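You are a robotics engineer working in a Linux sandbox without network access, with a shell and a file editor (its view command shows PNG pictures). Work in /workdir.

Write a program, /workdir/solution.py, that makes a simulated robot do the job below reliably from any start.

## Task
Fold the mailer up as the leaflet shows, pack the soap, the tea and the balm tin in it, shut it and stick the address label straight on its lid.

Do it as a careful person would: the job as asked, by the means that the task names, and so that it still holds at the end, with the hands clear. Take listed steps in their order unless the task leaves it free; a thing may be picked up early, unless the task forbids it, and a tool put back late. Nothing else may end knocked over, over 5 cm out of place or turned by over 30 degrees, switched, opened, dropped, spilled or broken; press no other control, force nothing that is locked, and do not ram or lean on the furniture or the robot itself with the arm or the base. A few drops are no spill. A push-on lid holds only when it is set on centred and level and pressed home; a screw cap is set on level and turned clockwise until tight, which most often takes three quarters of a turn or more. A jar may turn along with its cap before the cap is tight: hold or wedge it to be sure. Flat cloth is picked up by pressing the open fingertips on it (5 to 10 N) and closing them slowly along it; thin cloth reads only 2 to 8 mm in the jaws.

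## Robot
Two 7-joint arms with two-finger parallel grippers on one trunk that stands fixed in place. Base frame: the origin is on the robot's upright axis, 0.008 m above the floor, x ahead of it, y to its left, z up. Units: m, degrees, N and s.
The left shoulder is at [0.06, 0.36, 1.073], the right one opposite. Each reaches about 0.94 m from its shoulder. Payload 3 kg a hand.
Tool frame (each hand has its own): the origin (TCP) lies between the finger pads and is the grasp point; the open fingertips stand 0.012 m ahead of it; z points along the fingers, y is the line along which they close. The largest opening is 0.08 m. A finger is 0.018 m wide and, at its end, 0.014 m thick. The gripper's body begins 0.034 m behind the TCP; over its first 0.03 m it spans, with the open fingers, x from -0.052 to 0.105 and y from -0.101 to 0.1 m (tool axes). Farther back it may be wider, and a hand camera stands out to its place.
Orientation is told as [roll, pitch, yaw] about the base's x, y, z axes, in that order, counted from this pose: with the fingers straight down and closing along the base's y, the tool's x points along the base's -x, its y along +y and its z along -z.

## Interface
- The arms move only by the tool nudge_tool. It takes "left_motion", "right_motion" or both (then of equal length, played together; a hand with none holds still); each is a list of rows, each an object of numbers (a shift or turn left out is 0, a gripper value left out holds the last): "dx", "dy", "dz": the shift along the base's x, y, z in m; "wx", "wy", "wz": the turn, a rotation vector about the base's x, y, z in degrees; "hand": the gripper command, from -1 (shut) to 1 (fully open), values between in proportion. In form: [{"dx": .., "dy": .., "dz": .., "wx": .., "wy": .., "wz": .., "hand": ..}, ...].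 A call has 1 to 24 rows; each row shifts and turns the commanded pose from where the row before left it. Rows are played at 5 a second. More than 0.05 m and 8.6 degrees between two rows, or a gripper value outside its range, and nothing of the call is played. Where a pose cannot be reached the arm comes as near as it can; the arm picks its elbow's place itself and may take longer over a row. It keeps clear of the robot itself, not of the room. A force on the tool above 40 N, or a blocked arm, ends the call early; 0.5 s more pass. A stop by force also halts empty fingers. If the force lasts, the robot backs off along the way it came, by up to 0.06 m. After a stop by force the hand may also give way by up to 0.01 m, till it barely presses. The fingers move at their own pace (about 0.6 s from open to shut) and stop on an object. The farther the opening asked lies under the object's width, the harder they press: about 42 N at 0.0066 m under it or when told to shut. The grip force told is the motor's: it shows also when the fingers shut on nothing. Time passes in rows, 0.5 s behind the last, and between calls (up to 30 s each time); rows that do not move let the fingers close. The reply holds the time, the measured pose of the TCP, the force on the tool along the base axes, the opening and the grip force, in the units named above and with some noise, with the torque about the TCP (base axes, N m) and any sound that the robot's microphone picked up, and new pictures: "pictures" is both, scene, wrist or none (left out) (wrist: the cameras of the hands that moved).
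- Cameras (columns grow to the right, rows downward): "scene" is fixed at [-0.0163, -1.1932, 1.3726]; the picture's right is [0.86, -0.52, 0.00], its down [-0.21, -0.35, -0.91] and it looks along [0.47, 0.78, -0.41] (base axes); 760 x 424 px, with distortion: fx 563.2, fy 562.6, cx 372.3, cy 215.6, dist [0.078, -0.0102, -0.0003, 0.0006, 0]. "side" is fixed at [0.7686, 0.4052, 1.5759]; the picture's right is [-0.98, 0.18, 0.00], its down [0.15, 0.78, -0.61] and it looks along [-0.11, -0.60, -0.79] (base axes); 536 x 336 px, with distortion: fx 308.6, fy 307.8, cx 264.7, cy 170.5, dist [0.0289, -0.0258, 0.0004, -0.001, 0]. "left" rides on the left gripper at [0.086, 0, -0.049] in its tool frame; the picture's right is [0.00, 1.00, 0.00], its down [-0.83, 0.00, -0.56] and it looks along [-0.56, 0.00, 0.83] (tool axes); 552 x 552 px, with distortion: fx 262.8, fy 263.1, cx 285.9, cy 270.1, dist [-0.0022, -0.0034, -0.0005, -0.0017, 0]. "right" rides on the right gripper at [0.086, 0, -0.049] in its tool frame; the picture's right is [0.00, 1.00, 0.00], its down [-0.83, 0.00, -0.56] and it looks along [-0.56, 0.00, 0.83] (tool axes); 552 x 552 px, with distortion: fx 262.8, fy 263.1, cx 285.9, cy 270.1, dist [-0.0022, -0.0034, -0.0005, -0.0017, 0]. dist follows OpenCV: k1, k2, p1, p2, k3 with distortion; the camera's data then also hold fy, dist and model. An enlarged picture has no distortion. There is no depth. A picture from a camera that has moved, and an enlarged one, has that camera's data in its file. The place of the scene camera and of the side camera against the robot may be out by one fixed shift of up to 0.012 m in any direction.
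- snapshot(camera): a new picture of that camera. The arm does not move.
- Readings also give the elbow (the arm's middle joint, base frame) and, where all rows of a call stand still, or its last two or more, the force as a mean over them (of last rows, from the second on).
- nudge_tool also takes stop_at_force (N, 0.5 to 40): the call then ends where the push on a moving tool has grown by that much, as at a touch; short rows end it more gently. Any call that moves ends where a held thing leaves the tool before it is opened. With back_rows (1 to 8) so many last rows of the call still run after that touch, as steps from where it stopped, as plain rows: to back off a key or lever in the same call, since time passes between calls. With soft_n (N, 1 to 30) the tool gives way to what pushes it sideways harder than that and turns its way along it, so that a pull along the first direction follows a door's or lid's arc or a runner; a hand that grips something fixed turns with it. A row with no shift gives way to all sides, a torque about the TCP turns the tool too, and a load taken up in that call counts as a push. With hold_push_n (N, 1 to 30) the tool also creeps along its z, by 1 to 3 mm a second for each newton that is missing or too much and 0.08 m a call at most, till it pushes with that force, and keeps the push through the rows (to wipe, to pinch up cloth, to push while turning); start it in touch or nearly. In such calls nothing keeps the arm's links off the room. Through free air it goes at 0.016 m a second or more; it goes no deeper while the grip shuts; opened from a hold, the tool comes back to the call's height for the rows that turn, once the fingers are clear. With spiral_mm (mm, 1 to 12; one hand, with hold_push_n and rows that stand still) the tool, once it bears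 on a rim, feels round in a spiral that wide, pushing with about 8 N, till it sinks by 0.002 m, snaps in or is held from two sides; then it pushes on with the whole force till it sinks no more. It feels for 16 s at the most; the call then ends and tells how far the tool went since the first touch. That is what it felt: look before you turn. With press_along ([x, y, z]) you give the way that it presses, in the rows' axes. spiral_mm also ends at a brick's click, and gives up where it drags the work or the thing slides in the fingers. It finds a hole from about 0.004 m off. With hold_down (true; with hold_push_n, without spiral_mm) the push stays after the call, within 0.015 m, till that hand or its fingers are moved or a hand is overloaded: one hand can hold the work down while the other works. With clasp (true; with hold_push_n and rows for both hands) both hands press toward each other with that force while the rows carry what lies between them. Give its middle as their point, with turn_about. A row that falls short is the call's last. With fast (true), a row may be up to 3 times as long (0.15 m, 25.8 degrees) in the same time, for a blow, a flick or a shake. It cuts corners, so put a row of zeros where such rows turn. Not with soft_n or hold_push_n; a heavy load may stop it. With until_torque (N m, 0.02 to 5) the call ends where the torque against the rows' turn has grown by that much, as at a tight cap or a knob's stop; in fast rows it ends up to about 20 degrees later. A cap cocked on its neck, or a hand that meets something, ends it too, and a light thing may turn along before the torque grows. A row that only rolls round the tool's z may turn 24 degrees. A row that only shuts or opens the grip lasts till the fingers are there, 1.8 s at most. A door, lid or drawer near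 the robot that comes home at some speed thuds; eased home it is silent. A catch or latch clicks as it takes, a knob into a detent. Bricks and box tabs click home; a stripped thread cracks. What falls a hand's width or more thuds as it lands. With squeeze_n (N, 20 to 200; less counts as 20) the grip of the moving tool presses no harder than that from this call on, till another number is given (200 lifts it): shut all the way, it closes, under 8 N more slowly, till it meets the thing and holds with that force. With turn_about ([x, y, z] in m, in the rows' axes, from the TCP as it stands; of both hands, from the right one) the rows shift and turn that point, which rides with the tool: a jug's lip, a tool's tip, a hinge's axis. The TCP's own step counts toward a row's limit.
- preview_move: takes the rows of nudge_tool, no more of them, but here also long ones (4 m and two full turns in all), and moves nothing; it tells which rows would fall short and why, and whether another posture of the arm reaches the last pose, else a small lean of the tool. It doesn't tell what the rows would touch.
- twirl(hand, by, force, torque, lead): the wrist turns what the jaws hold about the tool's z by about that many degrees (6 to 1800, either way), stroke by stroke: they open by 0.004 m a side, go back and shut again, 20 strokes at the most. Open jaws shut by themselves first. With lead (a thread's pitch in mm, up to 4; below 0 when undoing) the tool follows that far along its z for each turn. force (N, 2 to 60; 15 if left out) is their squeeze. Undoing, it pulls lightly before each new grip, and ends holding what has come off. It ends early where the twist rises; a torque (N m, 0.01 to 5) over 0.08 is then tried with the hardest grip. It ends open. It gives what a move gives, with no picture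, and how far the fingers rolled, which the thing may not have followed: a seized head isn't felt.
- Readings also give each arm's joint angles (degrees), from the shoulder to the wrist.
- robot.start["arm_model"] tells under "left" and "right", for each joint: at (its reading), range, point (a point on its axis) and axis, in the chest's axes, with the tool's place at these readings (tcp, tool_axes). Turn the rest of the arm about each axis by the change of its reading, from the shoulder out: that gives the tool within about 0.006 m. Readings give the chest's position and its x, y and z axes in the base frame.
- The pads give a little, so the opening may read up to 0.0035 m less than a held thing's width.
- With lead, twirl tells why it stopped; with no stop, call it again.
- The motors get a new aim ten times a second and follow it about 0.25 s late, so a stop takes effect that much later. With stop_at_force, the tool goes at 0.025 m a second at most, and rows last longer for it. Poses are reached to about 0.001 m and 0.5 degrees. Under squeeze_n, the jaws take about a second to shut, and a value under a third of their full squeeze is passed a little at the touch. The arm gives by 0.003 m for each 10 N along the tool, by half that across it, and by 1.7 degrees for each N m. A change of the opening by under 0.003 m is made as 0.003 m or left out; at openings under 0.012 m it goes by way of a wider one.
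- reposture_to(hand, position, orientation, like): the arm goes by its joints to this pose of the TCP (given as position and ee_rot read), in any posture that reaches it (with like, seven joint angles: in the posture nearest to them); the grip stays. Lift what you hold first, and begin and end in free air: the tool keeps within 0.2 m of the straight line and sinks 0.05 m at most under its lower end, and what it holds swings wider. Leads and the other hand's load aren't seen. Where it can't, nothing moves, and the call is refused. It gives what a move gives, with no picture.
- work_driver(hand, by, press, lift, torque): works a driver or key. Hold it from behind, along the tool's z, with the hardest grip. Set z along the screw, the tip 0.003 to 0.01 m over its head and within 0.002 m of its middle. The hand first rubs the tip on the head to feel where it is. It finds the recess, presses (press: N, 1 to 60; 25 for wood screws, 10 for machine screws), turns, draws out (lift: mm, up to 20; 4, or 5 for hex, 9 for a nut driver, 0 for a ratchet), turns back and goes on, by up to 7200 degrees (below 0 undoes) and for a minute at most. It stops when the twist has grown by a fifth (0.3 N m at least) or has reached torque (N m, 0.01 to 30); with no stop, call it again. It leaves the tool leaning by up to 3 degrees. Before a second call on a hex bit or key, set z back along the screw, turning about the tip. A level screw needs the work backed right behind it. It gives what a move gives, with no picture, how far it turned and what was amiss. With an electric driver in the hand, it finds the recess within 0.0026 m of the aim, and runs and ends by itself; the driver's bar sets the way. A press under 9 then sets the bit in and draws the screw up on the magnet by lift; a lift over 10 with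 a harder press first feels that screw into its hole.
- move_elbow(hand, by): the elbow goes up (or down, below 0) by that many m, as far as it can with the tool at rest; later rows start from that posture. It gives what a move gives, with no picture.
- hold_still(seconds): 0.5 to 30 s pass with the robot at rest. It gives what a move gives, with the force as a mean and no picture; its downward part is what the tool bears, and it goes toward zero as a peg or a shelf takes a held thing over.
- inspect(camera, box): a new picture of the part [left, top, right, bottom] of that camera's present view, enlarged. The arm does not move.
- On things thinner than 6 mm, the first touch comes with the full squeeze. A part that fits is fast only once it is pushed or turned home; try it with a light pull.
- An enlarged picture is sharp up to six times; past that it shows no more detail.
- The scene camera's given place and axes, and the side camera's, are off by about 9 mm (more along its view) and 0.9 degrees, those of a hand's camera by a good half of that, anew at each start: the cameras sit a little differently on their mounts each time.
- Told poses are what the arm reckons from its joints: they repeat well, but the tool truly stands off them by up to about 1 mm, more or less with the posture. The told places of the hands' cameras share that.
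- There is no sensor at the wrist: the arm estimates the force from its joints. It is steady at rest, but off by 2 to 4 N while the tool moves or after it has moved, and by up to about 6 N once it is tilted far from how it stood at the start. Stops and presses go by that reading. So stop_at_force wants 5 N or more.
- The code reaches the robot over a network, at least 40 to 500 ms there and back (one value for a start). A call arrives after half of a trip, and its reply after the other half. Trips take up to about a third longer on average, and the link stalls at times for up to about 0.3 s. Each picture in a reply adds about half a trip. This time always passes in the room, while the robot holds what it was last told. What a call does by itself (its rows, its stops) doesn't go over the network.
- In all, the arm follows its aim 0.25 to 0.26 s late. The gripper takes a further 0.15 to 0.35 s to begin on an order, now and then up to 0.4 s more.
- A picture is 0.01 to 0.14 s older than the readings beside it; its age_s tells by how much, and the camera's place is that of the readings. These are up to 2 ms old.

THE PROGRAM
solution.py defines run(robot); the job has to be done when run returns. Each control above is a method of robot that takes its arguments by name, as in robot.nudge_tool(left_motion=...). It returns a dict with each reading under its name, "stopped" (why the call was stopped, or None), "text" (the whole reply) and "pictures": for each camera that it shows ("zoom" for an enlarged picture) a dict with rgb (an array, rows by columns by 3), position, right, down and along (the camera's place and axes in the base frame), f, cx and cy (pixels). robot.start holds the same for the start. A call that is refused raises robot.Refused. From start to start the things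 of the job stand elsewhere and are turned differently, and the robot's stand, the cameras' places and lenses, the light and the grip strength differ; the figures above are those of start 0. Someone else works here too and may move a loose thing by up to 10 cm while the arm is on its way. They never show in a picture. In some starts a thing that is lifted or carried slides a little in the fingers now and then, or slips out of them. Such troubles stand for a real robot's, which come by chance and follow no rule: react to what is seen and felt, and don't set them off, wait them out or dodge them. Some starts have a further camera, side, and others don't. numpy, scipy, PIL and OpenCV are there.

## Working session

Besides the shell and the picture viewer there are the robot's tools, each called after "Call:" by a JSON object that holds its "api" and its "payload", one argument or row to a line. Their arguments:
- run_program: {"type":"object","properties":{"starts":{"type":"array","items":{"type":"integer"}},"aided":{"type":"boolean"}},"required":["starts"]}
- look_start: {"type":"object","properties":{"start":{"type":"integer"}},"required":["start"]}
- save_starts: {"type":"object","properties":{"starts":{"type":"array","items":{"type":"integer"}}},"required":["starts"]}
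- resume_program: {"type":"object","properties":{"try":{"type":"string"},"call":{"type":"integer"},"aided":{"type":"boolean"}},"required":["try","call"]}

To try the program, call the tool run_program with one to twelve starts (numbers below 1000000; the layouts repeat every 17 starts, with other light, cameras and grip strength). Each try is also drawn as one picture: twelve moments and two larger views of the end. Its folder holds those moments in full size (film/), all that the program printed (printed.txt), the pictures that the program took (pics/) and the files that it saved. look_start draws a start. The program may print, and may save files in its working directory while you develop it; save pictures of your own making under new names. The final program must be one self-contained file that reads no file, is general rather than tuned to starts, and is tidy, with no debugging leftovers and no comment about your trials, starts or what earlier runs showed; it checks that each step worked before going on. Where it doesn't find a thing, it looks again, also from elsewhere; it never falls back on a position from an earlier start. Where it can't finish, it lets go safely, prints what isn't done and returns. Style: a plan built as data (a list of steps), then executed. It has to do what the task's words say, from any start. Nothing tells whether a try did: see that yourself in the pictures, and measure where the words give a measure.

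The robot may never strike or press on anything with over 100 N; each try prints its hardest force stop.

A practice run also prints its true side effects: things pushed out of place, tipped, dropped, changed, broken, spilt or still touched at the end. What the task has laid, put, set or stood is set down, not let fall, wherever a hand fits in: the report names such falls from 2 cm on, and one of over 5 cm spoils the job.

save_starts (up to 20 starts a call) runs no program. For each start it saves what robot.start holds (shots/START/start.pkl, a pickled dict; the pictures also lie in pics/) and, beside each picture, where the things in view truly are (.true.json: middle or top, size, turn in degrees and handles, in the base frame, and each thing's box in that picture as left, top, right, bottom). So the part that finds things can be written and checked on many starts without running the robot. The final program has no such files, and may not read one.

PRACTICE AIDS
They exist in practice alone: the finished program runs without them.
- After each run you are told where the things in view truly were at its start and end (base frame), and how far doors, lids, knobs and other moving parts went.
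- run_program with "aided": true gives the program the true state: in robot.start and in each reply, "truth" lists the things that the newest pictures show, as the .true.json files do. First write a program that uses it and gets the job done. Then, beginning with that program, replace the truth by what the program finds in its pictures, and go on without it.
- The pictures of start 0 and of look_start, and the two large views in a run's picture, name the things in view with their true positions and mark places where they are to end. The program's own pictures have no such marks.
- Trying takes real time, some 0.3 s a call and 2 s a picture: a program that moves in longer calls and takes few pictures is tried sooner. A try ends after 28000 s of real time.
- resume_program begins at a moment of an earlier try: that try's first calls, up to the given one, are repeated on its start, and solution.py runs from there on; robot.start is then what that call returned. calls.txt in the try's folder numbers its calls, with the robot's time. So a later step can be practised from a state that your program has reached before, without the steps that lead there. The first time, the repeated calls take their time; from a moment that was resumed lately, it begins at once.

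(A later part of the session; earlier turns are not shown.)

Call:
{"api": "run_program", "payload": {
  "starts": [24],
  "aided": true
}}

```text
start 24: the program ran to its end; ended at 320 s after 164 calls; force stops 1, the hardest at 42 N; side effects: none; picture: runs/086_start24/film.png
truly, at the start (base frame, m): mailer middle [0.73, -0.053, 0.743], turned 115.0 degrees; soap middle [0.497, 0.368, 0.752], turned -31.0 degrees; mailer inside top [0.726, -0.054, 0.744], turned 115.0 degrees; tea middle [0.704, 0.217, 0.752], turned -63.0 degrees; balm tin middle [0.493, -0.37, 0.752], turned 41.0 degrees; address label middle [0.669, -0.365, 0.816], turned -61.0 degrees; mailer left lid wing middle [0.634, -0.222, 0.743], turned to 0.0 degrees (shut 90.0, open 0.0); mailer tuck flap middle [0.519, -0.152, 0.743], turned to -0.0 degrees (shut 90.0, open 0.0); mailer lid middle [0.587, -0.12, 0.743], turned to -0.0 degrees (shut 90.0, open 0.0); label feeder middle [0.705, -0.345, 0.779], turned -61.0 degrees; mailer right inner wall middle [0.648, 0.121, 0.743], turned to 0.0 degrees (shut 90.0, open 0.0); mailer left back ear middle [0.711, -0.197, 0.743], turned to 0.0 degrees (shut 90.0, open 0.0); mailer right wall top middle [0.661, 0.094, 0.743], turned to 0.0 degrees (shut 90.0, open 0.0); mailer right back ear middle [0.607, 0.025, 0.743], turned to 0.0 degrees (shut 90.0, open 0.0); mailer back wall middle [0.658, -0.087, 0.743], turned to -0.0 degrees (shut 90.0, open 0.0); mailer right outer wall middle [0.674, 0.066, 0.743], turned to -0.0 degrees (shut 90.0, open 0.0)
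truly, at the end (base frame, m): mailer middle [0.558, -0.005, 0.743], turned -91.0 degrees; soap middle [0.49, 0.38, 0.752], turned 0.0 degrees; mailer inside top [0.562, -0.005, 0.744], turned -91.0 degrees; tea middle [0.703, 0.26, 0.752], turned -90.0 degrees; balm tin middle [0.493, -0.37, 0.752], turned 41.0 degrees; address label middle [0.669, -0.365, 0.816], turned -61.0 degrees; mailer right front ear middle [0.494, -0.127, 0.767], turned to -0.9 degrees (shut 90.0, open 0.0); mailer left wall top middle [0.56, 0.157, 0.743], turned to 0.9 degrees (shut 90.0, open 0.0); mailer left inner wall middle [0.56, 0.187, 0.743], turned to 0.1 degrees (shut 90.0, open 0.0); mailer left back ear middle [0.61, 0.113, 0.772], turned to 38.4 degrees (shut 90.0, open 0.0); mailer left outer wall middle [0.559, 0.126, 0.743], turned to -0.0 degrees (shut 90.0, open 0.0); mailer left front ear middle [0.518, 0.096, 0.775], turned to 89.3 degrees (shut 90.0, open 0.0); mailer front wall middle [0.495, -0.004, 0.768], turned to 68.5 degrees (shut 90.0, open 0.0); mailer right outer wall middle [0.557, -0.136, 0.743], turned to 0.7 degrees (shut 90.0, open 0.0); mailer left lid wing middle [0.669, 0.106, 0.831], turned to -1.5 degrees (shut 90.0, open 0.0); mailer right wall top middle [0.556, -0.167, 0.743], turned to 0.1 degrees (shut 90.0, open 0.0)
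truly, parts that move: mailer left lid wing turns from 90 (shut) to 0 (open) degrees: 0 at the start, -1.5 to 0.3 on the way, -1.5 at the end; mailer tuck flap turns from 90 (shut) to 0 (open) degrees: -0 at the start, -0 to 2.2 on the way, 1.4 at the end; mailer lid turns from 90 (shut) to 0 (open) degrees: -0 at the start, -38.6 to 10.4 on the way, -14.4 at the end; mailer right inner wall turns from 90 (shut) to 0 (open) degrees: 0 at the start, 0 to 0 on the way, -0 at the end; mailer left back ear turns from 90 (shut) to 0 (open) degrees: 0 at the start, -10.7 to 74.8 on the way, 38.4 at the end; mailer right wall top turns from 90 (shut) to 0 (open) degrees: 0 at the start, 0 to 0.2 on the way, 0.1 at the end; mailer right back ear turns from 90 (shut) to 0 (open) degrees: 0 at the start, -10.7 to 0.1 on the way, -1.3 at the end; mailer back wall turns from 90 (shut) to 0 (open) degrees: -0 at the start, -0 to 140.9 on the way, 60.8 at the end
Could not fold the left ears in: stopped in row 18 (left hand): the force on the tool passed its limit at 42 N (the readings are from after the stop); the commanded pose 
Not done: fold the left ears in; fold the right ea
```

```bash
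cd /workdir && ls && wc -l dev/*.py && cat runs/086_start24/log.txt | cut -c1-220 | tail -150
```

```text
__pycache__
dev
mk.py
pics
runs
shots
solution.py
start0
tools
   172 dev/bench.py
    27 dev/collect.py
   322 dev/core.py
    80 dev/dbg.py
   115 dev/dbg_old.py
    55 dev/fake.py
    15 dev/geo.py
    90 dev/lib0.py
    21 dev/off.py
   200 dev/sight.py
   643 dev/steps.py
   406 dev/steps_old.py
  2146 total
== 0 find the things (call 0)
 26 SETTLE soap True 0.66 [499. 367.] [-1.8  1.3]
 26 SETTLE tea True 0.86 [704. 216.] [-0.1  0.7]
 26 SETTLE balm tin True 1.00 [ 495. -369.] [-1.7 -0.7]
 26 SETTLE label True 0.84 [ 670. -363.] [-1.2 -2.1]
 29 LOOK 0.95 off -1,0 -0 t0 t=-0
table [417.3   0.  740.8] 0.1 box [556.   4.] turn [600. -32.] flat [496. -72.]
== 1 move the soap out of the way (call 29)
 32 SETTLE soap True 0.76 [498. 366.] [-1.5  1.6]
 35 pick_up/grip  |-1,0 -0 t0|| g49.8 
 38 set_down/grip  |-1,0 -0 t0|| g53.8 
 40 SETTLE soap True 0.71 [492. 379.] [-1.7  0.5]
== 2 move the tea out of the way (call 40)
 42 SETTLE tea True 0.80 [705. 218.] [-0.7 -0.6]
 45 pick_up/grip  |-1,0 -0 t0|| g40.5 
 48 set_down/grip  |-1,0 -0 t0|| g46.6 
 50 SETTLE tea True 0.89 [704. 260.] [-1.2 -0. ]
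== 3 move the balm tin out of the way (call 50)
== 4 turn the blank (call 50)
 53 LOOK 0.95 off -1,0 -0 t0 t=-0
 55 turn_blank/drag  |-1,0 -0 t0|3,2,9|-1,0,10 
 56 turn_blank/drag  |72,56 1 t0|-4,-4,8|-5,-3,10 
 60 LOOK 0.96 off -0,-1 -0 t0 t=0
 62 turn_blank/drag  |-0,-1 -0 t0|4,1,9|0,1,9 
 63 turn_blank/drag  |-46,29 -64 t0|3,2,11|-5,-4,12 
 67 LOOK 0.97 off 1,-0 -0 t0 t=0
 70 turn_blank/drag  |1,-0 -0 t0|-1,1,11|0,0,10 
 71 turn_blank/drag  |-40,20 -53 t0|0,4,10|0,-6,12 
 75 LOOK 0.95 off 0,-0 0 t0 t=0
== 5 slide the blank over the table's edge (call 75)
 78 LOOK 0.95 off 0,-1 0 t0 t=0
 80 slide_blank_over_edge/drag  |0,-1 0 t0|-0,2,10|1,-3,9 
 81 slide_blank_over_edge/drag  |-97,7 2 t0|7,2,12|6,-2,8 
 85 LOOK 0.96 off 1,-0 0 t0 t=0
== 6 break the back crease (call 85)
 89 rock_blank/press_on  |1,-0 0 t0|-2,2,14| 
 90 rock_blank/press_on  |1,-0 0 t0|-4,4,21| 
 91 ready_elbow/reposture  |1,-0 0 t0|-3,3,20| 
 92 rock_blank/travel  |1,-0 0 t0|-3,3,21| 
 93 rock_blank  |1,-0 0 t0|-3,3,21| 
 94 rock_blank B=18 |1,3 0 t18|-2,5,21| 
 95 rock_blank B=14 |1,2 0 t14|-3,5,22| 
 99 LOOK 0.94 off 0,2 0 t14 B=13 t=14 Lid=3(0)
== 7 fold the front wall up (call 99)
 102 fold_front/press_on  |0,2 0 t13|-2,5,15| 
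 103 fold_front/press_on  |0,2 0 t13|-2,4,12| 
 104 fold_front/travel  |0,2 0 t13|-2,4,13| 
 105 ready_elbow/reposture  |0,2 0 t13|-2,5,12| 
 106 fold_front  |0,2 0 t13|-2,3,12| 
 109 fold_front/press_on F=15 |0,-0 0 t3|-3,3,19|3,-3,-7 
 110 fold_front/press_on  |0,-0 0 t2|-4,4,20|3,-3,-7 
 111 fold_front/press_on F=21 |0,-0 0 t0|-2,2,19|2,-3,-7 
 112 fold_front F=32 |1,1 0 t0|-5,4,19| 
 115 fold_front/press_on B=9 |1,1 0 t0|-3,1,13| 
 116 fold_front/press_on  |1,1 0 t0|-4,2,20| 
 117 fold_front/press_on  |1,1 0 t0|-4,3,22| 
 118 fold_front F=68 |1,1 0 t0|-4,3,22| 
 122 LOOK 0.90 off 1,1 -0 t10 B=11 t=11 F=75(68) Lid=0
== 8 fold the back wall up (call 122)
 129 fold_back/press_on  |1,1 -0 t0||1,-3,15 
 130 fold_back/press_on  |1,1 -0 t0||-0,-4,25 
 131 fold_back B=92 Lid=10 |1,1 -0 t0||0,-3,25 
 132 fold_back B=99 Lid=3 |1,1 -0 t0||-0,-4,25 
 133 fold_back B=141 LBe=-11 Lid=-39 RBe=-11 |1,1 -0 t0|-2,13,18|0,-5,24 
 134 fold_back B=66 LBe=-1 Lid=-14 RBe=-1 |1,1 -0 t0||0,-4,25 
 138 LOOK 0.79 off 3,0 -0 t0 B=71(66) t=2 F=73(68) Lid=-13
== 9 turn the front wall to the robot (call 138)
 142 pinch_board/grip F=73 |2,0 -0 t0|| g2.9 
 143 turn_tray B=62 |101,35 -90 t0|| 
 146 leave_wall/grip F=68 |57,71 -90 t0|| g39.8 
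 150 LOOK 0.89 off 0,-0 -0 t0 B=61 t=-0 F=75(68) Lid=-13
== 10 fold the left ears in (call 150)
 153 pinch_board/grip F=75 |0,-0 -0 t0|| g2.9 
 154 fold_ears/brace_wall F=85 |0,1 -0 t0||2,-3,15 
 155 ready_elbow/reposture  |0,1 -0 t0||1,-2,14 
 156 sweep_ear/travel  |0,1 -0 t0||0,-2,15 
 157 fold_ears/sweep_ear LFe=171 |0,1 -0 t0||1,-2,14 
 158 fold_ears/sweep_ear LFe=89 |0,-0 -0 t0||5,-2,14 
 159 sweep_ear/travel  |0,-0 -0 t0||4,-1,15 
 160 fold_ears/sweep_ear B=91 LBe=52 |7,2 -1 t0|| >>stopped in row 18 (left hand): the force on the tool passed its limit at 42 N (the readings are from after the
!! Could not fold the left ears in: stopped in row 18 (left hand): the force on the tool passed its limit at 42 N (the readings are from after the stop); the commanded pose is now the measured one.
 161 let_go/grip B=81 LBe=75 |7,3 -1 t0|| g68.6 
 162 let_go B=66 LBe=38 |5,2 -1 t0|| 
 163 let_go/grip F=69 |5,2 -1 t0|| g27.8 
!! Not done: fold the left ears in; fold the right ears in; bend the right side up; lock the right side; bend the left side up; lock the left side; pack the soap; pack the tea; pack the balm tin; fold the left wing; fold
```

```bash
cd /workdir && cat dev/steps.py
```

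```text
# Getting ready

def nearer_hand(place):
    return 'left' if place[1] > -60 else 'right'


def survey(rig, bench):
    """Finds everything, and learns from the blank's outline how the cameras sit on the hands."""
    blank, mounts, doubts = bench.mailer, list(bench.mounts.values()), {'x': 30, 'y': 30, 'yaw': 10}
    rig.travel_both({hand: Pose(np.array([480, -300 * side, 1080]), DOWNWARD, 80) for hand, side in SIDE.items()}, 1040)
    for hand in HANDS:
        rig.elbow_out(hand)
    views = bench.overview() + bench.watch((560, -80), 200, 240, 400, 34)
    blank.search(views, True)
    blank.fit(views, {**doubts, 'z': 15})
    views += bench.close_views()
    if blank.fit(views, {**doubts, 'z': 15}, mounts, (10, 7, 4, 2, 2)) < 0.7:
        raise Trouble('the flat mailer is not to be made out')
    hand = nearer_hand(blank.frame.origin)
    touch = Pose(blank.frame.out((0, 0, 3 + TIP + 3)), DOWNWARD, 30)
    rig.travel(hand, raised(touch, 10), bench.height + 130)
    depth = rig.bear(hand, touch, -UP, 2.5, 8)
    rig.move({hand: raised(touch, 60)})
    if depth is None:
        raise Trouble('the mailer is not to be felt where it was seen')
    blank.state['z'] += 3 - depth
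    blank.fit(views, doubts, mounts)
    bench.find_table(views)
    for name, thing in bench.things.items():
        thing.state['z'] = bench.height
        bench.find(name, views)
    bench.find_obstacles(views)
    bench.choose_spots()
    bench.look()


def hover(rig, bench, hand, name, pose_over):
    """Brings the hand over a thing, till its camera shows the thing where it was expected."""
    thing = bench.things[name]
    for attempt in range(5):
        expected, pose = thing.frame, pose_over(thing.frame)
        rig.travel(hand, pose._replace(p=pose.p + pose.R @ (15, 0, -15) * attempt, gap=80), pose.p[2])
        if not bench.settle(name, [bench.view(hand)], 150):
            bench.find(name, bench.watch(bench.box_spot.origin, 230, 330, 380, 30))
        elif apart(expected.origin, thing.frame.origin) < 12:
            return thing.frame
    raise Trouble(f'the {name} is not to be made out from close by')


def grasp_of(bench, name, hand):
    """The way to take a good by its upper half that leaves the hand most room."""
    good, frame = GOODS[name], bench.things[name].frame
    yaws = [frame.yaw, wrap(frame.yaw + 180)] if good.lean else range(-90, 151, 15)
    hand_room = [(0, 75, 38), (0, -75, 38), (-90, 0, 30), (40, 0, 25)]
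    yaw = min(yaws, key=lambda yaw: 20 * bench.crowding(frame.origin, yaw, hand_room) + abs(wrap(yaw - 20 * SIDE[hand])))
    return Frame(frame.origin, spin(yaw)).pose((-4 * bool(good.lean), 0, 10), (-1, 0, 0), good.width + 24)


def check_held(rig, hand, name):
    if abs(rig.gap(hand) - GOODS[name].width + 1) > 5:
        raise Trouble(f'the {name} is not in the hand')


def pick_up(rig, bench, hand, name):
    hover(rig, bench, hand, name, lambda frame: raised(grasp_of(bench, name, hand), 105))
    grasp = grasp_of(bench, name, hand)
    rig.travel(hand, raised(grasp, 30), grasp.p[2] + 80)
    if rig.move({hand: grasp}, step=6, stop_at_force=12):
        raise Trouble(f'something is in the way at the {name}')
    rig.grip(hand, 0, squeeze_n=20)
    check_held(rig, hand, name)
    rig.loads[hand] = grasp._replace(gap=0)


def set_down(rig, hand, name, pose, height):
    rig.travel(hand, raised(pose, 30), height)
    check_held(rig, hand, name)
    if rig.move({hand: pose}, step=5, stop_at_force=12) and rig.aim[hand].p[2] > pose.p[2] + 11:
        raise Trouble(f'something lies under the {name}')
    rig.grip(hand, GOODS[name].width + 4)
    del rig.loads[hand]
    rig.move({hand: [drawn_back(rig.aim[hand], distance) for distance in (6, 14, 100)]}, step=15, squeeze_n=200)


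def clear_away(rig, bench, name):
    """Sets a good aside if it lies where the blank is to be turned or folded."""
    thing = bench.things[name]
    if bench.intrusion(thing.frame.origin) > 8:
        hand = nearer_hand(thing.frame.origin)
        pick_up(rig, bench, hand, name)
        place = Frame(bench.parking_place(name, hand), bench.table.axes)
        thing.state.update(x=place.origin[0], y=place.origin[1], yaw=place.yaw)
        set_down(rig, hand, name, place.pose((-4 * bool(GOODS[name].lean), 0, 10), (-1, 0, 0), 0), bench.height + 110)
        if not bench.settle(name, [bench.view(hand)], 40):
            raise Trouble(f'the {name} is not where it was set down')


# The flat blank

def drag(rig, bench, shift, sweep):
    """Slides and turns the blank under one fingertip of each hand."""
    blank, paths = bench.mailer.frame, {}
    middle, outline = blank.out((0, 50, 0)), painted((600, 600), [face[:, :2] + 300 for face in mailer_faces(bench.mailer.state, UP)])
    room = cv2.distanceTransform(cv2.morphologyEx(outline, cv2.MORPH_CLOSE, disc(4)), cv2.DIST_L2, 5)
    for hand, side in SIDE.items():
        spots = {radius: middle + spin(-sweep / 2) @ (0, -side * radius, 0) for radius in range(50, 150, 5)}
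        radius = max(radius for radius, spot in spots.items()
                     if radius == 50 or room.T[tuple(np.int32(blank.into(spot)[:2] + 300))] > 24 and bench.table.into(spot)[0] > 20)
        paths[hand] = [Frame(middle + shift * 1.05 * part, spin(sweep * (part - 0.5))).pose(
            (0, -side * radius, -3), (0, -side, 0), 16, leaning(-10, -side * 10), (9, 21, TIP), (-1, 0, 0)) for part in np.linspace(0, 1, 9)]
    rig.travel_both({hand: raised(path[0], 30) for hand, path in paths.items()}, bench.height + 110)
    rig.move({hand: path[0] for hand, path in paths.items()}, step=5)
    rig.move(paths, step=12, snags=1)
    rig.move({hand: raised(path[-1], 30) for hand, path in paths.items()}, step=10)


def turn_blank(rig, bench):
    for _ in range(9):
        blank = bench.look()
        middle = blank.out((0, 50, 0))
        shift, angle = bench.turning_spot.origin - middle, wrap(bench.turning_spot.yaw - blank.yaw)
        if abs(angle) < 12:
            return
        cramped = bench.crowding(middle, 0, TURNING_ROOM) > 15 and np.linalg.norm(shift) > 30
        drag(rig, bench, shift, 0 if cramped else np.clip(angle * 1.25, -70, 70))
    raise Trouble('the blank does not turn')


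def slide_blank_over_edge(rig, bench):
    for _ in range(6):
        blank = bench.look()
        angle = wrap(bench.flat_spot.yaw - blank.yaw)
        if np.all(np.abs(bench.flat_spot.into(blank.origin)[:2]) < (9, 20)) and abs(angle) < 5:
            return
        drag(rig, bench, bench.flat_spot.out((0, 50, 0)) - blank.out((0, 50, 0)), np.clip(angle * 1.25, -70, 70))
    raise Trouble('the blank does not slide')


def flat_hold(box, u, v, lean):
    return box.pose((u, v, 3), (0, np.sign(lean), 0), 60, leaning(0, lean), (9, 0, TIP))


def press_on(rig, hand, pose, force):
    """Sets the fingertips on the board and presses it to the table."""
    rig.move({hand: raised(pose, 7)}, step=15)
    idle, depth = rig.force(hand)[2], 6.0
    for _ in range(3):
        rig.move({hand: raised(pose, -depth)}, step=3, snags=1)
        missing = force - (rig.force(hand)[2] - idle)
        if abs(missing) < 2:
            break
        depth = min(depth + missing / 2.6, 13)
    if missing > force / 2:
        raise Trouble('nothing to hold down was felt')


def rock_blank(rig, bench):
    """Breaks the back crease by lifting the front edge where it overhangs, so that the blank rocks on that crease."""
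    box = bench.mailer.frame
    u = -bench.table.into(box.out((0, -106, 0)))[0] - 20

    def pad(angle, out=0.0):
        point = (u, 52.5 - 157 * cos(angle) - out, 1.5 + 157 * sin(angle))
        return box.pose(point, (1, 0, 0), 80, leaning(0, -24 - angle / 2), (0, 40, 2), (0, -1, 0))

    rig.travel('left', raised(flat_hold(box, 0, 75, 25), 30), bench.height + 130)
    press_on(rig, 'left', flat_hold(box, 0, 75, 25), 22)
    rig.travel('right', raised(pad(0, 14), 30), bench.height + 130, [pad(0), pad(40)])
    if rig.move({'right': pad(0, 14)}, step=6, stop_at_force=10):
        raise Trouble('the finger does not pass the edge of the table')
    rig.move({'right': [pad(angle) for angle in [*range(0, 43, 6), *range(36, 11, -6)]] + [pad(10, 20), raised(pad(10, 30), 50)]}, step=10)
    rig.move({'left': raised(rig.aim['left'], 50)}, step=10)


def fold_front(rig, bench):
    box = bench.mailer.frame
    crease = box.sub((25, -52.5, 1.5), (0, -1, 0), (1, 0, 0))

    def tip(out, height):
        return crease.pose((out, 0, height), (1, 0, 0), 50, leaning(29), (-8.5, 0, TIP))

    def push(angle):
        return tip(42 * cos(angle) + 1.5 * sin(angle), max(9.5, 42 * sin(angle) - 1.5 * cos(angle)))

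    rig.travel('left', raised(flat_hold(box, 0, 75, 25), 30), bench.height + 130)
    press_on(rig, 'left', flat_hold(box, 0, 75, 25), 14)
    rig.travel('right', tip(75, 30), bench.height + 110, [push(15), push(150)])
    rig.move({'right': [tip(75, 10), tip(46, 9.5)]}, step=10)
    for v, lean, angles in ((10, 25, [*range(15, 76, 10), *range(65, 14, -10)]), (28, 28, [*range(20, 151, 10), *range(140, 49, -10)])):
        hold = flat_hold(box, -19, v, lean)
        rig.move({'left': [raised(rig.aim['left'], 30), raised(hold, 20)]}, step=10)
        press_on(rig, 'left', hold, 23)
        rig.move({'right': [push(angle) for angle in angles]})
    rig.move({hand: raised(rig.aim[hand], 110) for hand in HANDS})


def fold_back(rig, bench):
    box = bench.mailer.frame
    crease = box.sub((0, 52.5, 1.5), (0, 1, 0), (1, 0, 0))

    def push(angle, reach, lean, behind=0.0, give=0.0):
        point = (reach * cos(angle) + (1.5 - give) * sin(angle), 0, reach * sin(angle) - (1.5 - give) * cos(angle))
        return crease.pose(point, (1, 0, 0), 50, leaning(lean), (-8.5, 0, TIP - behind))

    def over(angle, firm=1.0):
        return push(angle, np.interp(angle, (100, 125), (62, 50)), np.interp(angle, (80, 100, 150), (50, 44, 25)),
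                    give=firm * np.interp(angle, (100, 135, 150), (2, 7, 13)))

    hold = flat_hold(box, 0, -28, -27)
    lift = [push(angle, 204, np.interp(angle, (10, 40), (30, 46)), 14) for angle in [6, *range(10, 45, 7)]]
    lift += [push(angle, 190, 46) for angle in range(50, 100, 7)]
    rig.travel('left', raised(push(6, 230, 30, 14), 20), bench.height + 150, lift + [over(140)])
    rig.move({'left': push(6, 230, 30, 14)}, step=8)
    rig.travel('right', drawn_back(hold, 10), bench.height + 150)
    press_on(rig, 'right', hold, 26)
    rig.move({'left': lift})
    rig.move({'left': push(99, 62, 44)}, step=15)
    rig.move({'left': [over(angle) for angle in range(105, 141, 5)]})
    rig.move({'left': [over(angle, 0.3) for angle in range(136, 79, -8)] + [push(35, 110, 40), push(20, 220, 30)]}, step=15)
    rig.move({'right': [raised(hold, 5), drawn_back(hold, 100)]}, step=15)


# The tray

def pinch_board(rig, hand, what, thickness=3.0):
    rig.grip(hand, 0)
    if abs(rig.gap(hand) - thickness) > 2:
        raise Trouble(f'the {hand} hand missed the {what}')


def wall_hold(box, hand, angle, gap=0):
    side, along = SIDE[hand], np.array([0, -cos(angle), sin(angle)])
    return box.pose((side * 80, -52.5, 1.5) + along * 24, (side, 0, 0), gap, -along * cos(10) - (side * sin(10), 0, 0), (0, 0, 0))


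def take_wall(rig, bench, hand):
    box, angle = bench.mailer.frame, min(bench.mailer.state['front wall'], 84)
    rig.travel(hand, drawn_back(wall_hold(box, hand, angle, 40), 55), bench.height + 130)
    rig.move({hand: wall_hold(box, hand, angle, 40)}, step=10)
    pinch_board(rig, hand, 'front wall')
    return angle


def brace_wall(rig, box, hand, angle):
    rig.move({hand: raised(wall_hold(box, hand, angle), -6)}, step=3, swing=4)


def leave_wall(rig, box, hand, angle):
    rig.move({hand: wall_hold(box, hand, angle)}, step=3, swing=4)
    rig.grip(hand, 40)
    rig.move({hand: drawn_back(rig.aim[hand], 70)})


def stand_aside(rig, box, hand):
    rig.travel(hand, box.pose((SIDE[hand] * 260, -50, 140), (0, -1, 0), 44), box.origin[2] + 100)


def turn_tray(rig, bench):
    """Takes the blank by its front wall to where the box is finished."""
    way = [bench.mailer.frame, bench.turning_spot, Frame(bench.turning_spot.origin, bench.box_spot.axes), bench.box_spot]
    angle = take_wall(rig, bench, 'right')
    rig.move({'right': [wall_hold(Frame(start.origin + (end.origin - start.origin) * part, spin(start.yaw + wrap(end.yaw - start.yaw) * part)), 'right', angle)
                        for start, end in zip(way, way[1:]) for part in np.linspace(0, 1, 9)[1:]]}, step=20)
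    leave_wall(rig, bench.box_spot, 'right', angle)
    bench.mailer.state.update(x=bench.box_spot.origin[0], y=bench.box_spot.origin[1], yaw=bench.box_spot.yaw)


def sweep_ear(rig, box, hand, end, wall):
    """Pushes the ear of the front (end -1) or back wall flat on that wall, so that it springs back square."""
    corner = box.sub((SIDE[hand] * 100, end * 52.5, 1.5), (SIDE[hand], 0, 0), (0, end, 0))

    def push(angle, off=0.0):
        point = (32 * cos(angle) + (1.5 + off) * sin(angle),
                 30 * cos(wall) / sin(wall) - 32 * sin(angle) + (10.5 + off) * np.clip(3 * cos(angle), -1, 1), 26)
        forward = np.interp(angle, (35, 70, 110, 150), (0, 26, 26, 14)) * (end > 0)
        return corner.pose(point, (0, -end, 0), 44, leaning(15, -forward), (0, -36, TIP), (1, 0, 0))

    sweep = [push(angle) for angle in [*range(0, 181, 10), *range(165, 59, -15)]]
    rig.travel(hand, raised(push(0, 14), 40), box.origin[2] + 85, sweep)
    rig.move({hand: [push(0, 14), *sweep]}, step=10)


def raise_back(rig, box, hand):
    """Pulls the back wall upright by its ear and lets it go gently, so that it rests as steeply as it can."""
    def hold(angle, gap=0):
        along, inward = np.array([0, cos(angle), sin(angle)]), np.array([0, -sin(angle), cos(angle)])
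        return box.pose((SIDE[hand] * 100, 52.5, 1.5) + along * 28 + inward * 30, (0, -1, 0), gap, leaning(0, 60 - angle), (0, 0, 0))

    rig.travel(hand, raised(hold(66, 40), 40), box.origin[2] + 90)
    rig.move({hand: hold(66, 40)}, step=10)
    pinch_board(rig, hand, 'back ear')
    rig.move({hand: [hold(angle) for angle in (75, 85, 92, 88, 84, 80)]})
    rig.grip(hand, 40)
    rig.move({hand: raised(rig.aim[hand], 60)})


def fold_ears(rig, bench, hand):
    box, holder = bench.mailer.frame, OTHER[hand]
    take_wall(rig, bench, holder)
    brace_wall(rig, box, holder, 85)
    sweep_ear(rig, box, hand, -1, 85)
    sweep_ear(rig, box, hand, 1, bench.mailer.state['back wall'])
    raise_back(rig, box, hand)
    stand_aside(rig, box, hand)
    leave_wall(rig, box, holder, 75)


def lift_side(rig, bench, hand):
    """Tips the box till a finger fits under its side strip, and bends the strip up."""
    box, holder = bench.mailer.frame, OTHER[hand]
    crease = box.sub((SIDE[hand] * 103.3, 0, 1.5), (SIDE[hand], 0, 0))

    def pad(angle, out=0):
        point = (115.5 * cos(angle) + out, -10, 115.5 * sin(angle))
        return crease.pose(point, (0, -1, 0), 36, leaning(25, -8 * min(1, angle / 60)), (0, 18, 0), (1, 0, 0))
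< truncated lines 318-335 >
...ack ear."""
    side = SIDE[hand]
    point = (side * (100 + 84 * sin(12)), 52.5 - 22 * sin(angle) + 51 * cos(angle), 1.5 + 22 * cos(angle) + 51 * sin(angle) - press)
    along = np.array([side * sin(12), cos(12), 0])
    return box.pose(point, -along, 40, -along * sin(10) - UP * cos(10), (-44, 0, -40))


def hold_both_walls(rig, bench, hand):
    """Leaves one hand holding the front and the back wall upright."""
    box, helper, angle = bench.mailer.frame, OTHER[hand], bench.mailer.state['back wall']
    take_wall(rig, bench, helper)
    brace_wall(rig, box, helper, 90)
    rig.travel(hand, corner_hold(box, hand, angle, -12), bench.height + 100)
    rig.move({hand: [corner_hold(box, hand, step, 5) for step in np.linspace(angle, 90, 5)]}, step=4)
    pinch_board(rig, hand, 'front ear')
    rig.grip(helper, 30)
    rig.move({helper: drawn_back(rig.aim[helper], 70)})


def roll_side(rig, box, hand):
    """Stands the outer wall up, rolls the inner wall over the ears and works its tabs into their slots."""
    crease = box.sub((SIDE[hand] * 103.3, 0, 1.5), (SIDE[hand], 0, 0))

    def finger(out, height, gap, lean, across):
        return crease.pose((out, -8, height), (0, -1, 0), gap, leaning(lean, -np.interp(height, (20, 40), (2, 8))), (0, across, TIP), (1, 0, 0))

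    def shove(out, height, gap=20):
        return finger(out, height, gap, 20, -gap / 2 - 14)

    def straddle(out, height, gap, lean):
        return finger(out, height, gap, lean, -gap / 2)

    def pinch(width, lean, height=15):
        return finger(1.5, height, 0, lean, width / 2)

    rig.travel(hand, shove(125, 45), box.origin[2] + 110, [shove(0, 100), pinch(10, 0)])
    rig.move({hand: [shove(100 * cos(angle), 100 * sin(angle)) for angle in range(30, 91, 10)]})
    rig.move({hand: [shove(-40 * sin(angle), 58 + 40 * cos(angle), 60) for angle in range(0, 81, 20)]
              + [straddle(-38, 60, 60, 20), straddle(-38, 47, 60, 20), straddle(-34, 35, 60, 15)]}, step=8)
    rig.move({hand: [straddle(-34, 35, 44, 15), straddle(-27, 24, 36, 12), straddle(-23, 18, 28, 9)]}, step=5)
    rig.heard = ''
    for _ in range(3):
        for width, lean in ((24, 9), (19, 15), (15, 20), (13, 10), (11, 4), (10, 0)):
            rig.move({hand: pinch(min(width, rig.gap(hand)), lean)}, swing=2, snags=1)
        for height in (10, 6, 15):
            rig.move({hand: pinch(10, 0, height)}, step=2, snags=1)
        if rig.heard.count('click') >= 2:
            break
    rig.grip(hand, 40)
    rig.move({hand: [finger(18, 15, 40, 10, 20), finger(30, 85, 40, 10, 20)]})
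    stand_aside(rig, box, hand)


def lock_first_side(rig, bench, hand):
    holder = OTHER[hand]
    hold_both_walls(rig, bench, holder)
    roll_side(rig, bench.mailer.frame, hand)
    rig.grip(holder, 40)
    rig.move({holder: raised(rig.aim[holder], 70)})


def lock_second_side(rig, bench, hand):
    box, holder = bench.mailer.frame, OTHER[hand]
    take_wall(rig, bench, holder)
    brace_wall(rig, box, holder, 89)
    roll_side(rig, box, hand)
    leave_wall(rig, box, holder, 85)


# The goods

def pack(rig, bench, name):
    good, thing, box = GOODS[name], bench.things[name], bench.mailer.frame
    hand = 'left' if box.into(thing.frame.origin)[0] < 0 else 'right'
    pick_up(rig, bench, hand, name)
    rig.travel(hand, box.pose((SIDE[hand] * 270, -20, 100), (0, -1, 0), 0), bench.height + 112)
    check_held(rig, hand, name)
    height = 13 + good.width / 2 * abs(sin(good.lean)) if good.lean else 26
    set_down(rig, hand, name, box.pose((good.place, -1, height), (0, -1, 0), 0, leaning(good.lean)), bench.height + 100)


# The lid

def lid_frame(box, angle):
    """On the lid's crease: y is the lid's outer normal and z runs along the lid, which stands upright at angle 0."""
    return box.sub((0, 53.3, 56.3), (1, 0, 0), (0, cos(angle), sin(angle)), (0, -sin(angle), cos(angle)))


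def side_hold(box, hand, gap):
    return box.pose((SIDE[hand] * 100, -15, 38), (0, -1, 0), gap, leaning(0, -30))


def take_side(rig, box, hand):
    rig.travel(hand, drawn_back(side_hold(box, hand, 44), 45), box.origin[2] + 130)
    rig.move({hand: side_hold(box, hand, 44)}, step=10)
    pinch_board(rig, hand, 'side wall', 9.7)
    rig.move({hand: raised(rig.aim[hand], -5)}, step=3)


def leave_side(rig, box, hand):
    rig.move({hand: side_hold(box, hand, 0)}, step=3)
    rig.grip(hand, 44)
    away = drawn_back(rig.aim[hand], 45)
    rig.move({hand: [away, away._replace(p=away.p + box.axes @ (SIDE[hand] * 130, 0, 40))]})


def bend_flap(rig, hand, crease, lean, camera, height):
    """Breaks the crease of a flap of the lid. In the crease's frame the flap starts along z and folds towards -y."""
    def hold(angle, gap=0):
        flap = crease.sub(y=(0, cos(angle), sin(angle)), z=(0, -sin(angle), cos(angle)))
        return flap.pose((0, 0, 30), (camera, 0, 0), gap, leaning(lean), (0, 0, 0))

    rig.travel(hand, drawn_back(hold(0, 70), 45), height, [hold(0), hold(88)])
    rig.move({hand: hold(0, 70)})
    pinch_board(rig, hand, 'flap')
    rig.move({hand: [hold(angle) for angle in [*range(8, 89, 8), *range(80, 47, -8)]]})
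    rig.grip(hand, 38)
    rig.move({hand: drawn_back(hold(48, 38), 50)})


def sweep_flap(rig, hand, crease, lean, height):
    """Pushes a bent flap past square with one fingertip, the other finger behind the lid."""
    def push(angle):
        point = (0, -34 * sin(angle) + 1.5 * cos(angle), 34 * cos(angle) + 1.5 * sin(angle))
        return crease.pose(point, (1, 0, 0), 38, leaning(lean), (9 * np.sign(lean), np.interp(angle, (60, 100), (28, 19)), TIP), (0, -1, 0))

    rig.travel(hand, drawn_back(push(45), 40), height, [push(150)])
    rig.move({hand: [push(angle) for angle in range(45, 109, 9)]}, step=8)


def fold_wing(rig, bench, hand):
    """Pinches a wing flat on the lid, so that it springs back square."""
    box, side = bench.mailer.frame, SIDE[hand]
    crease = lid_frame(box, bench.lid_angle).sub((side * 92.3, 0, 60), (0, 0, 1), (0, 1, 0), (side, 0, 0))

    def pinch(width, gap, height=-29):
        return crease.pose((0, 1.5, height), (1, 0, 0), gap, leaning(20), (9, width / 2, TIP), (0, 1, 0))

    take_side(rig, box, OTHER[hand])
    bend_flap(rig, hand, crease, 52, -1, bench.height + 230)
    sweep_flap(rig, hand, crease, 20, bench.height + 230)
    rig.move({hand: [pinch(34, 34, -17), pinch(28, 28, -24), pinch(18, 18), pinch(8, 0)]}, step=4)
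    pinch_board(rig, hand, 'folded wing', 6)
    rig.move({hand: [pinch(26, 30), pinch(56, 62), pinch(56, 62, 42), raised(pinch(56, 62, 70), 60)]}, step=8)
    leave_side(rig, box, OTHER[hand])


def fold_tuck(rig, bench, hand):
    """Bends the tuck flap past square and draws the lid forward by it."""
    box, start = bench.mailer.frame, bench.lid_angle

    def crease(u, lid):
        return lid_frame(box, lid).sub((SIDE[hand] * u, 0, 101.8), (SIDE[hand], 0, 0))

    def straddle(lid, gap=38, tuck=111):
        slant = max(0, lid * 0.8)
        reach = (38 * cos(slant) - 2) / sin(tuck)
        point = (0, -reach * sin(tuck) + 1.5 * cos(tuck), reach * cos(tuck) + 1.5 * sin(tuck))
        return crease(10, lid).pose(point, (1, 0, 0), gap, leaning(0, slant), (0, 19, TIP), (0, -1, 0))

    take_side(rig, box, OTHER[hand])
    bend_flap(rig, hand, crease(58, start), 10, 1, bench.height + 230)
    sweep_flap(rig, hand, crease(10, start), 0, bench.height + 230)
    rig.move({hand: straddle(start + 3)})
    leave_side(rig, box, OTHER[hand])
    rig.move({hand: [straddle(lid) for lid in np.linspace(start + 8, 42, 11)]})
    rig.move({hand: [straddle(42, gap) for gap in (50, 65, 80, 80)] + [raised(straddle(35, 80), 70)]}, step=6)


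def shut_lid(rig, bench):
    """The right hand stops the box from sliding and pushes the lid; the left one steers the tuck flap in and presses it home."""
    box = bench.mailer.frame

    def guide(lid, tuck, reach=32):
        point = lid_frame(box, lid).out((-15, -reach * sin(tuck) + 1.5 * cos(tuck), 101.8 + reach * cos(tuck) + 1.5 * sin(tuck)))
        return box.pose(box.into(point), (-0.3, -1, 0), 20, leaning(-8, -np.clip(lid + tuck - 90, 0, 36)), (-9, 24, TIP), (-1, 0, 0))

    def push(lid, u=0, v=53):
        lean = np.interp(lid, (50, 75), (0, 10))
        return box.pose((u, v, 57), (0, 1, 0), 80, leaning(0, -lean), (-9, 0, TIP - 61 + 45 * cos(lid - lean) / sin(lid - lean)))

    rig.travel('left', guide(bench.lid_angle + 2, 25), bench.height + 220, [guide(64, 110)])
    rig.move({'left': [guide(lid, tuck) for lid, tuck in ((bench.lid_angle + 6, 57), (36, 65), (48, 71))]}, step=5, swing=4)
    rig.travel('right', push(44, 190, 90), bench.height + 140, [push(44), push(80)])
    rig.move({'right': push(44, 0, 90)})
    rig.move({'right': [push(45), push(49)]}, step=8)
    for lid, tuck in ((53, 92), (58, 110), (64, 110)):
        rig.move({'left': guide(lid, tuck), 'right': push(lid + 1)}, step=5, swing=4)
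    rig.move({'left': guide(73, 108, 18), 'right': push(76)}, step=3)
    rig.move({'left': [guide(73, 60, 30), drawn_back(guide(73, 60, 30), 30)]})
    rig.move({'right': push(81)}, step=3)
    rig.move({'right': [push(50, 0, 60), push(44, 0, 110), push(44, 190, 110), raised(push(44, 220, 60), 100)]})
    home = box.pose((0, -38, 57.8), (0, -1, 0), 60, leaning(0, -8), (9, 0, TIP))
    rig.move({'left': raised(home, 45)})
    rig.move({'left': [raised(home, -8), raised(home, -8), raised(home, 45)]}, step=5)


# The label

def label_hold(frame, back, height, gap=0):
    """The hand on the near end of a label whose length runs along the frame's x."""
    return frame.pose((-back, 0, height), (0, -1, 0), gap, (cos(43), 0, -sin(43)))


def take_label(rig, bench):
    frame = hover(rig, bench, 'right', 'label', lambda frame: frame.pose((-40, 0, LABEL_HEIGHT + 100), (-1, 0, 0), 80))
    frame = frame.sub((0, 0, LABEL_HEIGHT))
    rig.travel('right', label_hold(frame, 70, 0, 30), frame.origin[2] + 90, [label_hold(frame, 31, 0), label_hold(frame, 13, 110)])
    rig.move({'right': label_hold(frame, 31, 0, 30)}, step=8)
    pinch_board(rig, 'right', 'label', 2.8)
    rig.move({'right': [label_hold(frame, 13, 60), label_hold(frame, 13, 110)]}, step=5)


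def stick_label(rig, bench):
    lid = bench.mailer.frame.sub((0, 3.4, 57), (0, 1, 0), (-1, 0, 0))

    def dab(along, height, gap, lean=0):
        return lid.pose((along, 0, height), (1, 0, 0), gap, leaning(lean), (9 * np.sign(lean), 0, TIP))

    take_label(rig, bench)
    rig.travel('right', label_hold(lid, 8, 70), lid.origin[2] + 120, [label_hold(lid, 28, 14)])
    rig.move({'right': [label_hold(lid, *place) for place in ((8, 54), (11, 50), (19, 40), (24, 30), (27.5, 20), (29, 15))]}, step=3)
    rig.travel('left', drawn_back(dab(34, 0, 20, 26), 30), lid.origin[2] + 120, [dab(-34, 0, 20)])
    rig.move({'left': [dab(34, 4, 20, 26), dab(34, -8, 20, 26)]}, step=5)
    rig.move({'right': [label_hold(lid, 23.5, 21, 16)] * 4})
    rig.move({'right': [label_hold(lid, 30, 19, 16), label_hold(lid, 46, 19, 16)]}, step=2)
    rig.move({'right': [label_hold(lid, 70, 19, 16), label_hold(lid, 80, 50, 16)]}, step=8)
    rig.move({'right': label_hold(lid.sub((0, -250, 0)), 60, 100, 16)})
    stand_aside(rig, bench.mailer.frame, 'right')
    rig.move({'left': dab(34, 17, 20, 26)})
    rig.move({'left': [dab(along, height, gap) for gap in (4, 30) for along in (33, 16, 0, -16, -33) for height in (10, -6, -6, 10)]}, step=6)
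    rig.move({'left': raised(rig.aim['left'], 60)})


# The plan. `folds` tells what a look after the step must show: (lowest, usual, highest) angle of each crease.

Step = namedtuple('Step', 'title action arguments folds', defaults=((), None))


def ears_in(hand):
    return {f'{hand} front ear': (60, 90, 120), f'{hand} back ear': (60, 86, 120)}


def side_locked(hand):
    return {f'{hand} outer wall': (80, 90, 100), f'{hand} wall top': (60, 81, 100), f'{hand} inner wall': (75, 99, 120),
            'front wall': (80, 89, 98), 'back wall': (80, 89, 98)}


PLAN = [
    Step('find the things', survey),
    *(Step(f'move the {name} out of the way', clear_away, (name,)) for name in GOODS),
    Step('turn the blank', turn_blank),
    Step("slide the blank over the table's edge", slide_blank_over_edge),
    Step('break the back crease', rock_blank, (), {'back wall': (5, 13, 30), 'lid': (-10, 0, 10)}),
    Step('fold the front wall up', fold_front, (), {'front wall': (55, 70, 88)}),
    Step('fold the back wall up', fold_back, (), {'back wall': (60, 73, 88), 'lid': (-35, -18, 0)}),
    Step('turn the front wall to the robot', turn_tray, (), {}),
    Step('fold the left ears in', fold_ears, ('left',), ears_in('left')),
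    Step('fold the right ears in', fold_ears, ('right',), ears_in('right')),
    Step('bend the right side up', lift_side, ('right',), {'right outer wall': (18, 32, 55)}),
    Step('lock the right side', lock_first_side, ('right',), side_locked('right')),
    Step('bend the left side up', lift_side, ('left',), {'left outer wall': (18, 32, 55)}),
    Step('lock the left side', lock_second_side, ('left',), side_locked('left')),
    *(Step(f'pack the {name}', pack, (name,), {}) for name in GOODS),
    *(Step(f'fold the {hand} wing', fold_wing, (hand,), {f'{hand} wing': (78, 95, 125)}) for hand in HANDS),
    Step('fold the tuck flap', fold_tuck, ('left',), {'lid': (5, 20, 35), 'tuck flap': (45, 62, 85)}),
    Step('shut the lid', shut_lid, (), {'lid': (85, 91, 98), 'tuck flap': (60, 88, 120)}),
    Step('stick the label on', stick_label, (), {'lid': (85, 91, 98)}),
]


def let_go(rig):
    """Puts back what a hand carries, opens the hands and draws them clear."""
    for hand in HANDS:
        try:
            origin = rig.loads.pop(hand, None)
            if origin and rig.gap(hand) > 15:
                rig.travel(hand, raised(origin, 20), origin.p[2] + 220)
                rig.move({hand: origin}, step=5, stop_at_force=12)
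            rig.aim[hand] = rig.measured(hand)
            rig.grip(hand, min(rig.gap(hand) + 25, 80), squeeze_n=200, snags=1)
            rig.move({hand: drawn_back(rig.aim[hand], 60)}, step=8, snags=1)
        except (Trouble, rig.robot.Refused) as trouble:
            print(f'The {hand} hand does not come clear: {trouble}.')


def carry_out(rig, bench, step):
    for attempt in range(3):
        before = {name: bench.mailer.state[name] for name in step.folds or ()}
        try:
            step.action(rig, bench, *step.arguments)
            if step.folds is not None:
                bench.look(step.folds)
            return True
        except (Trouble, rig.robot.Refused) as trouble:
            print(f'Could not {step.title}: {trouble}.')
            let_go(rig)
            return False
    return False


def run(robot):
    rig = Rig(robot)
    bench = Bench(rig)
    for index, step in enumerate(PLAN):
        if not carry_out(rig, bench, step):
            print('Not done: ' + '; '.join(later.title for later in PLAN[index:]) + '.')
            return
    print('The mailer is folded, packed, shut and labelled.')
```

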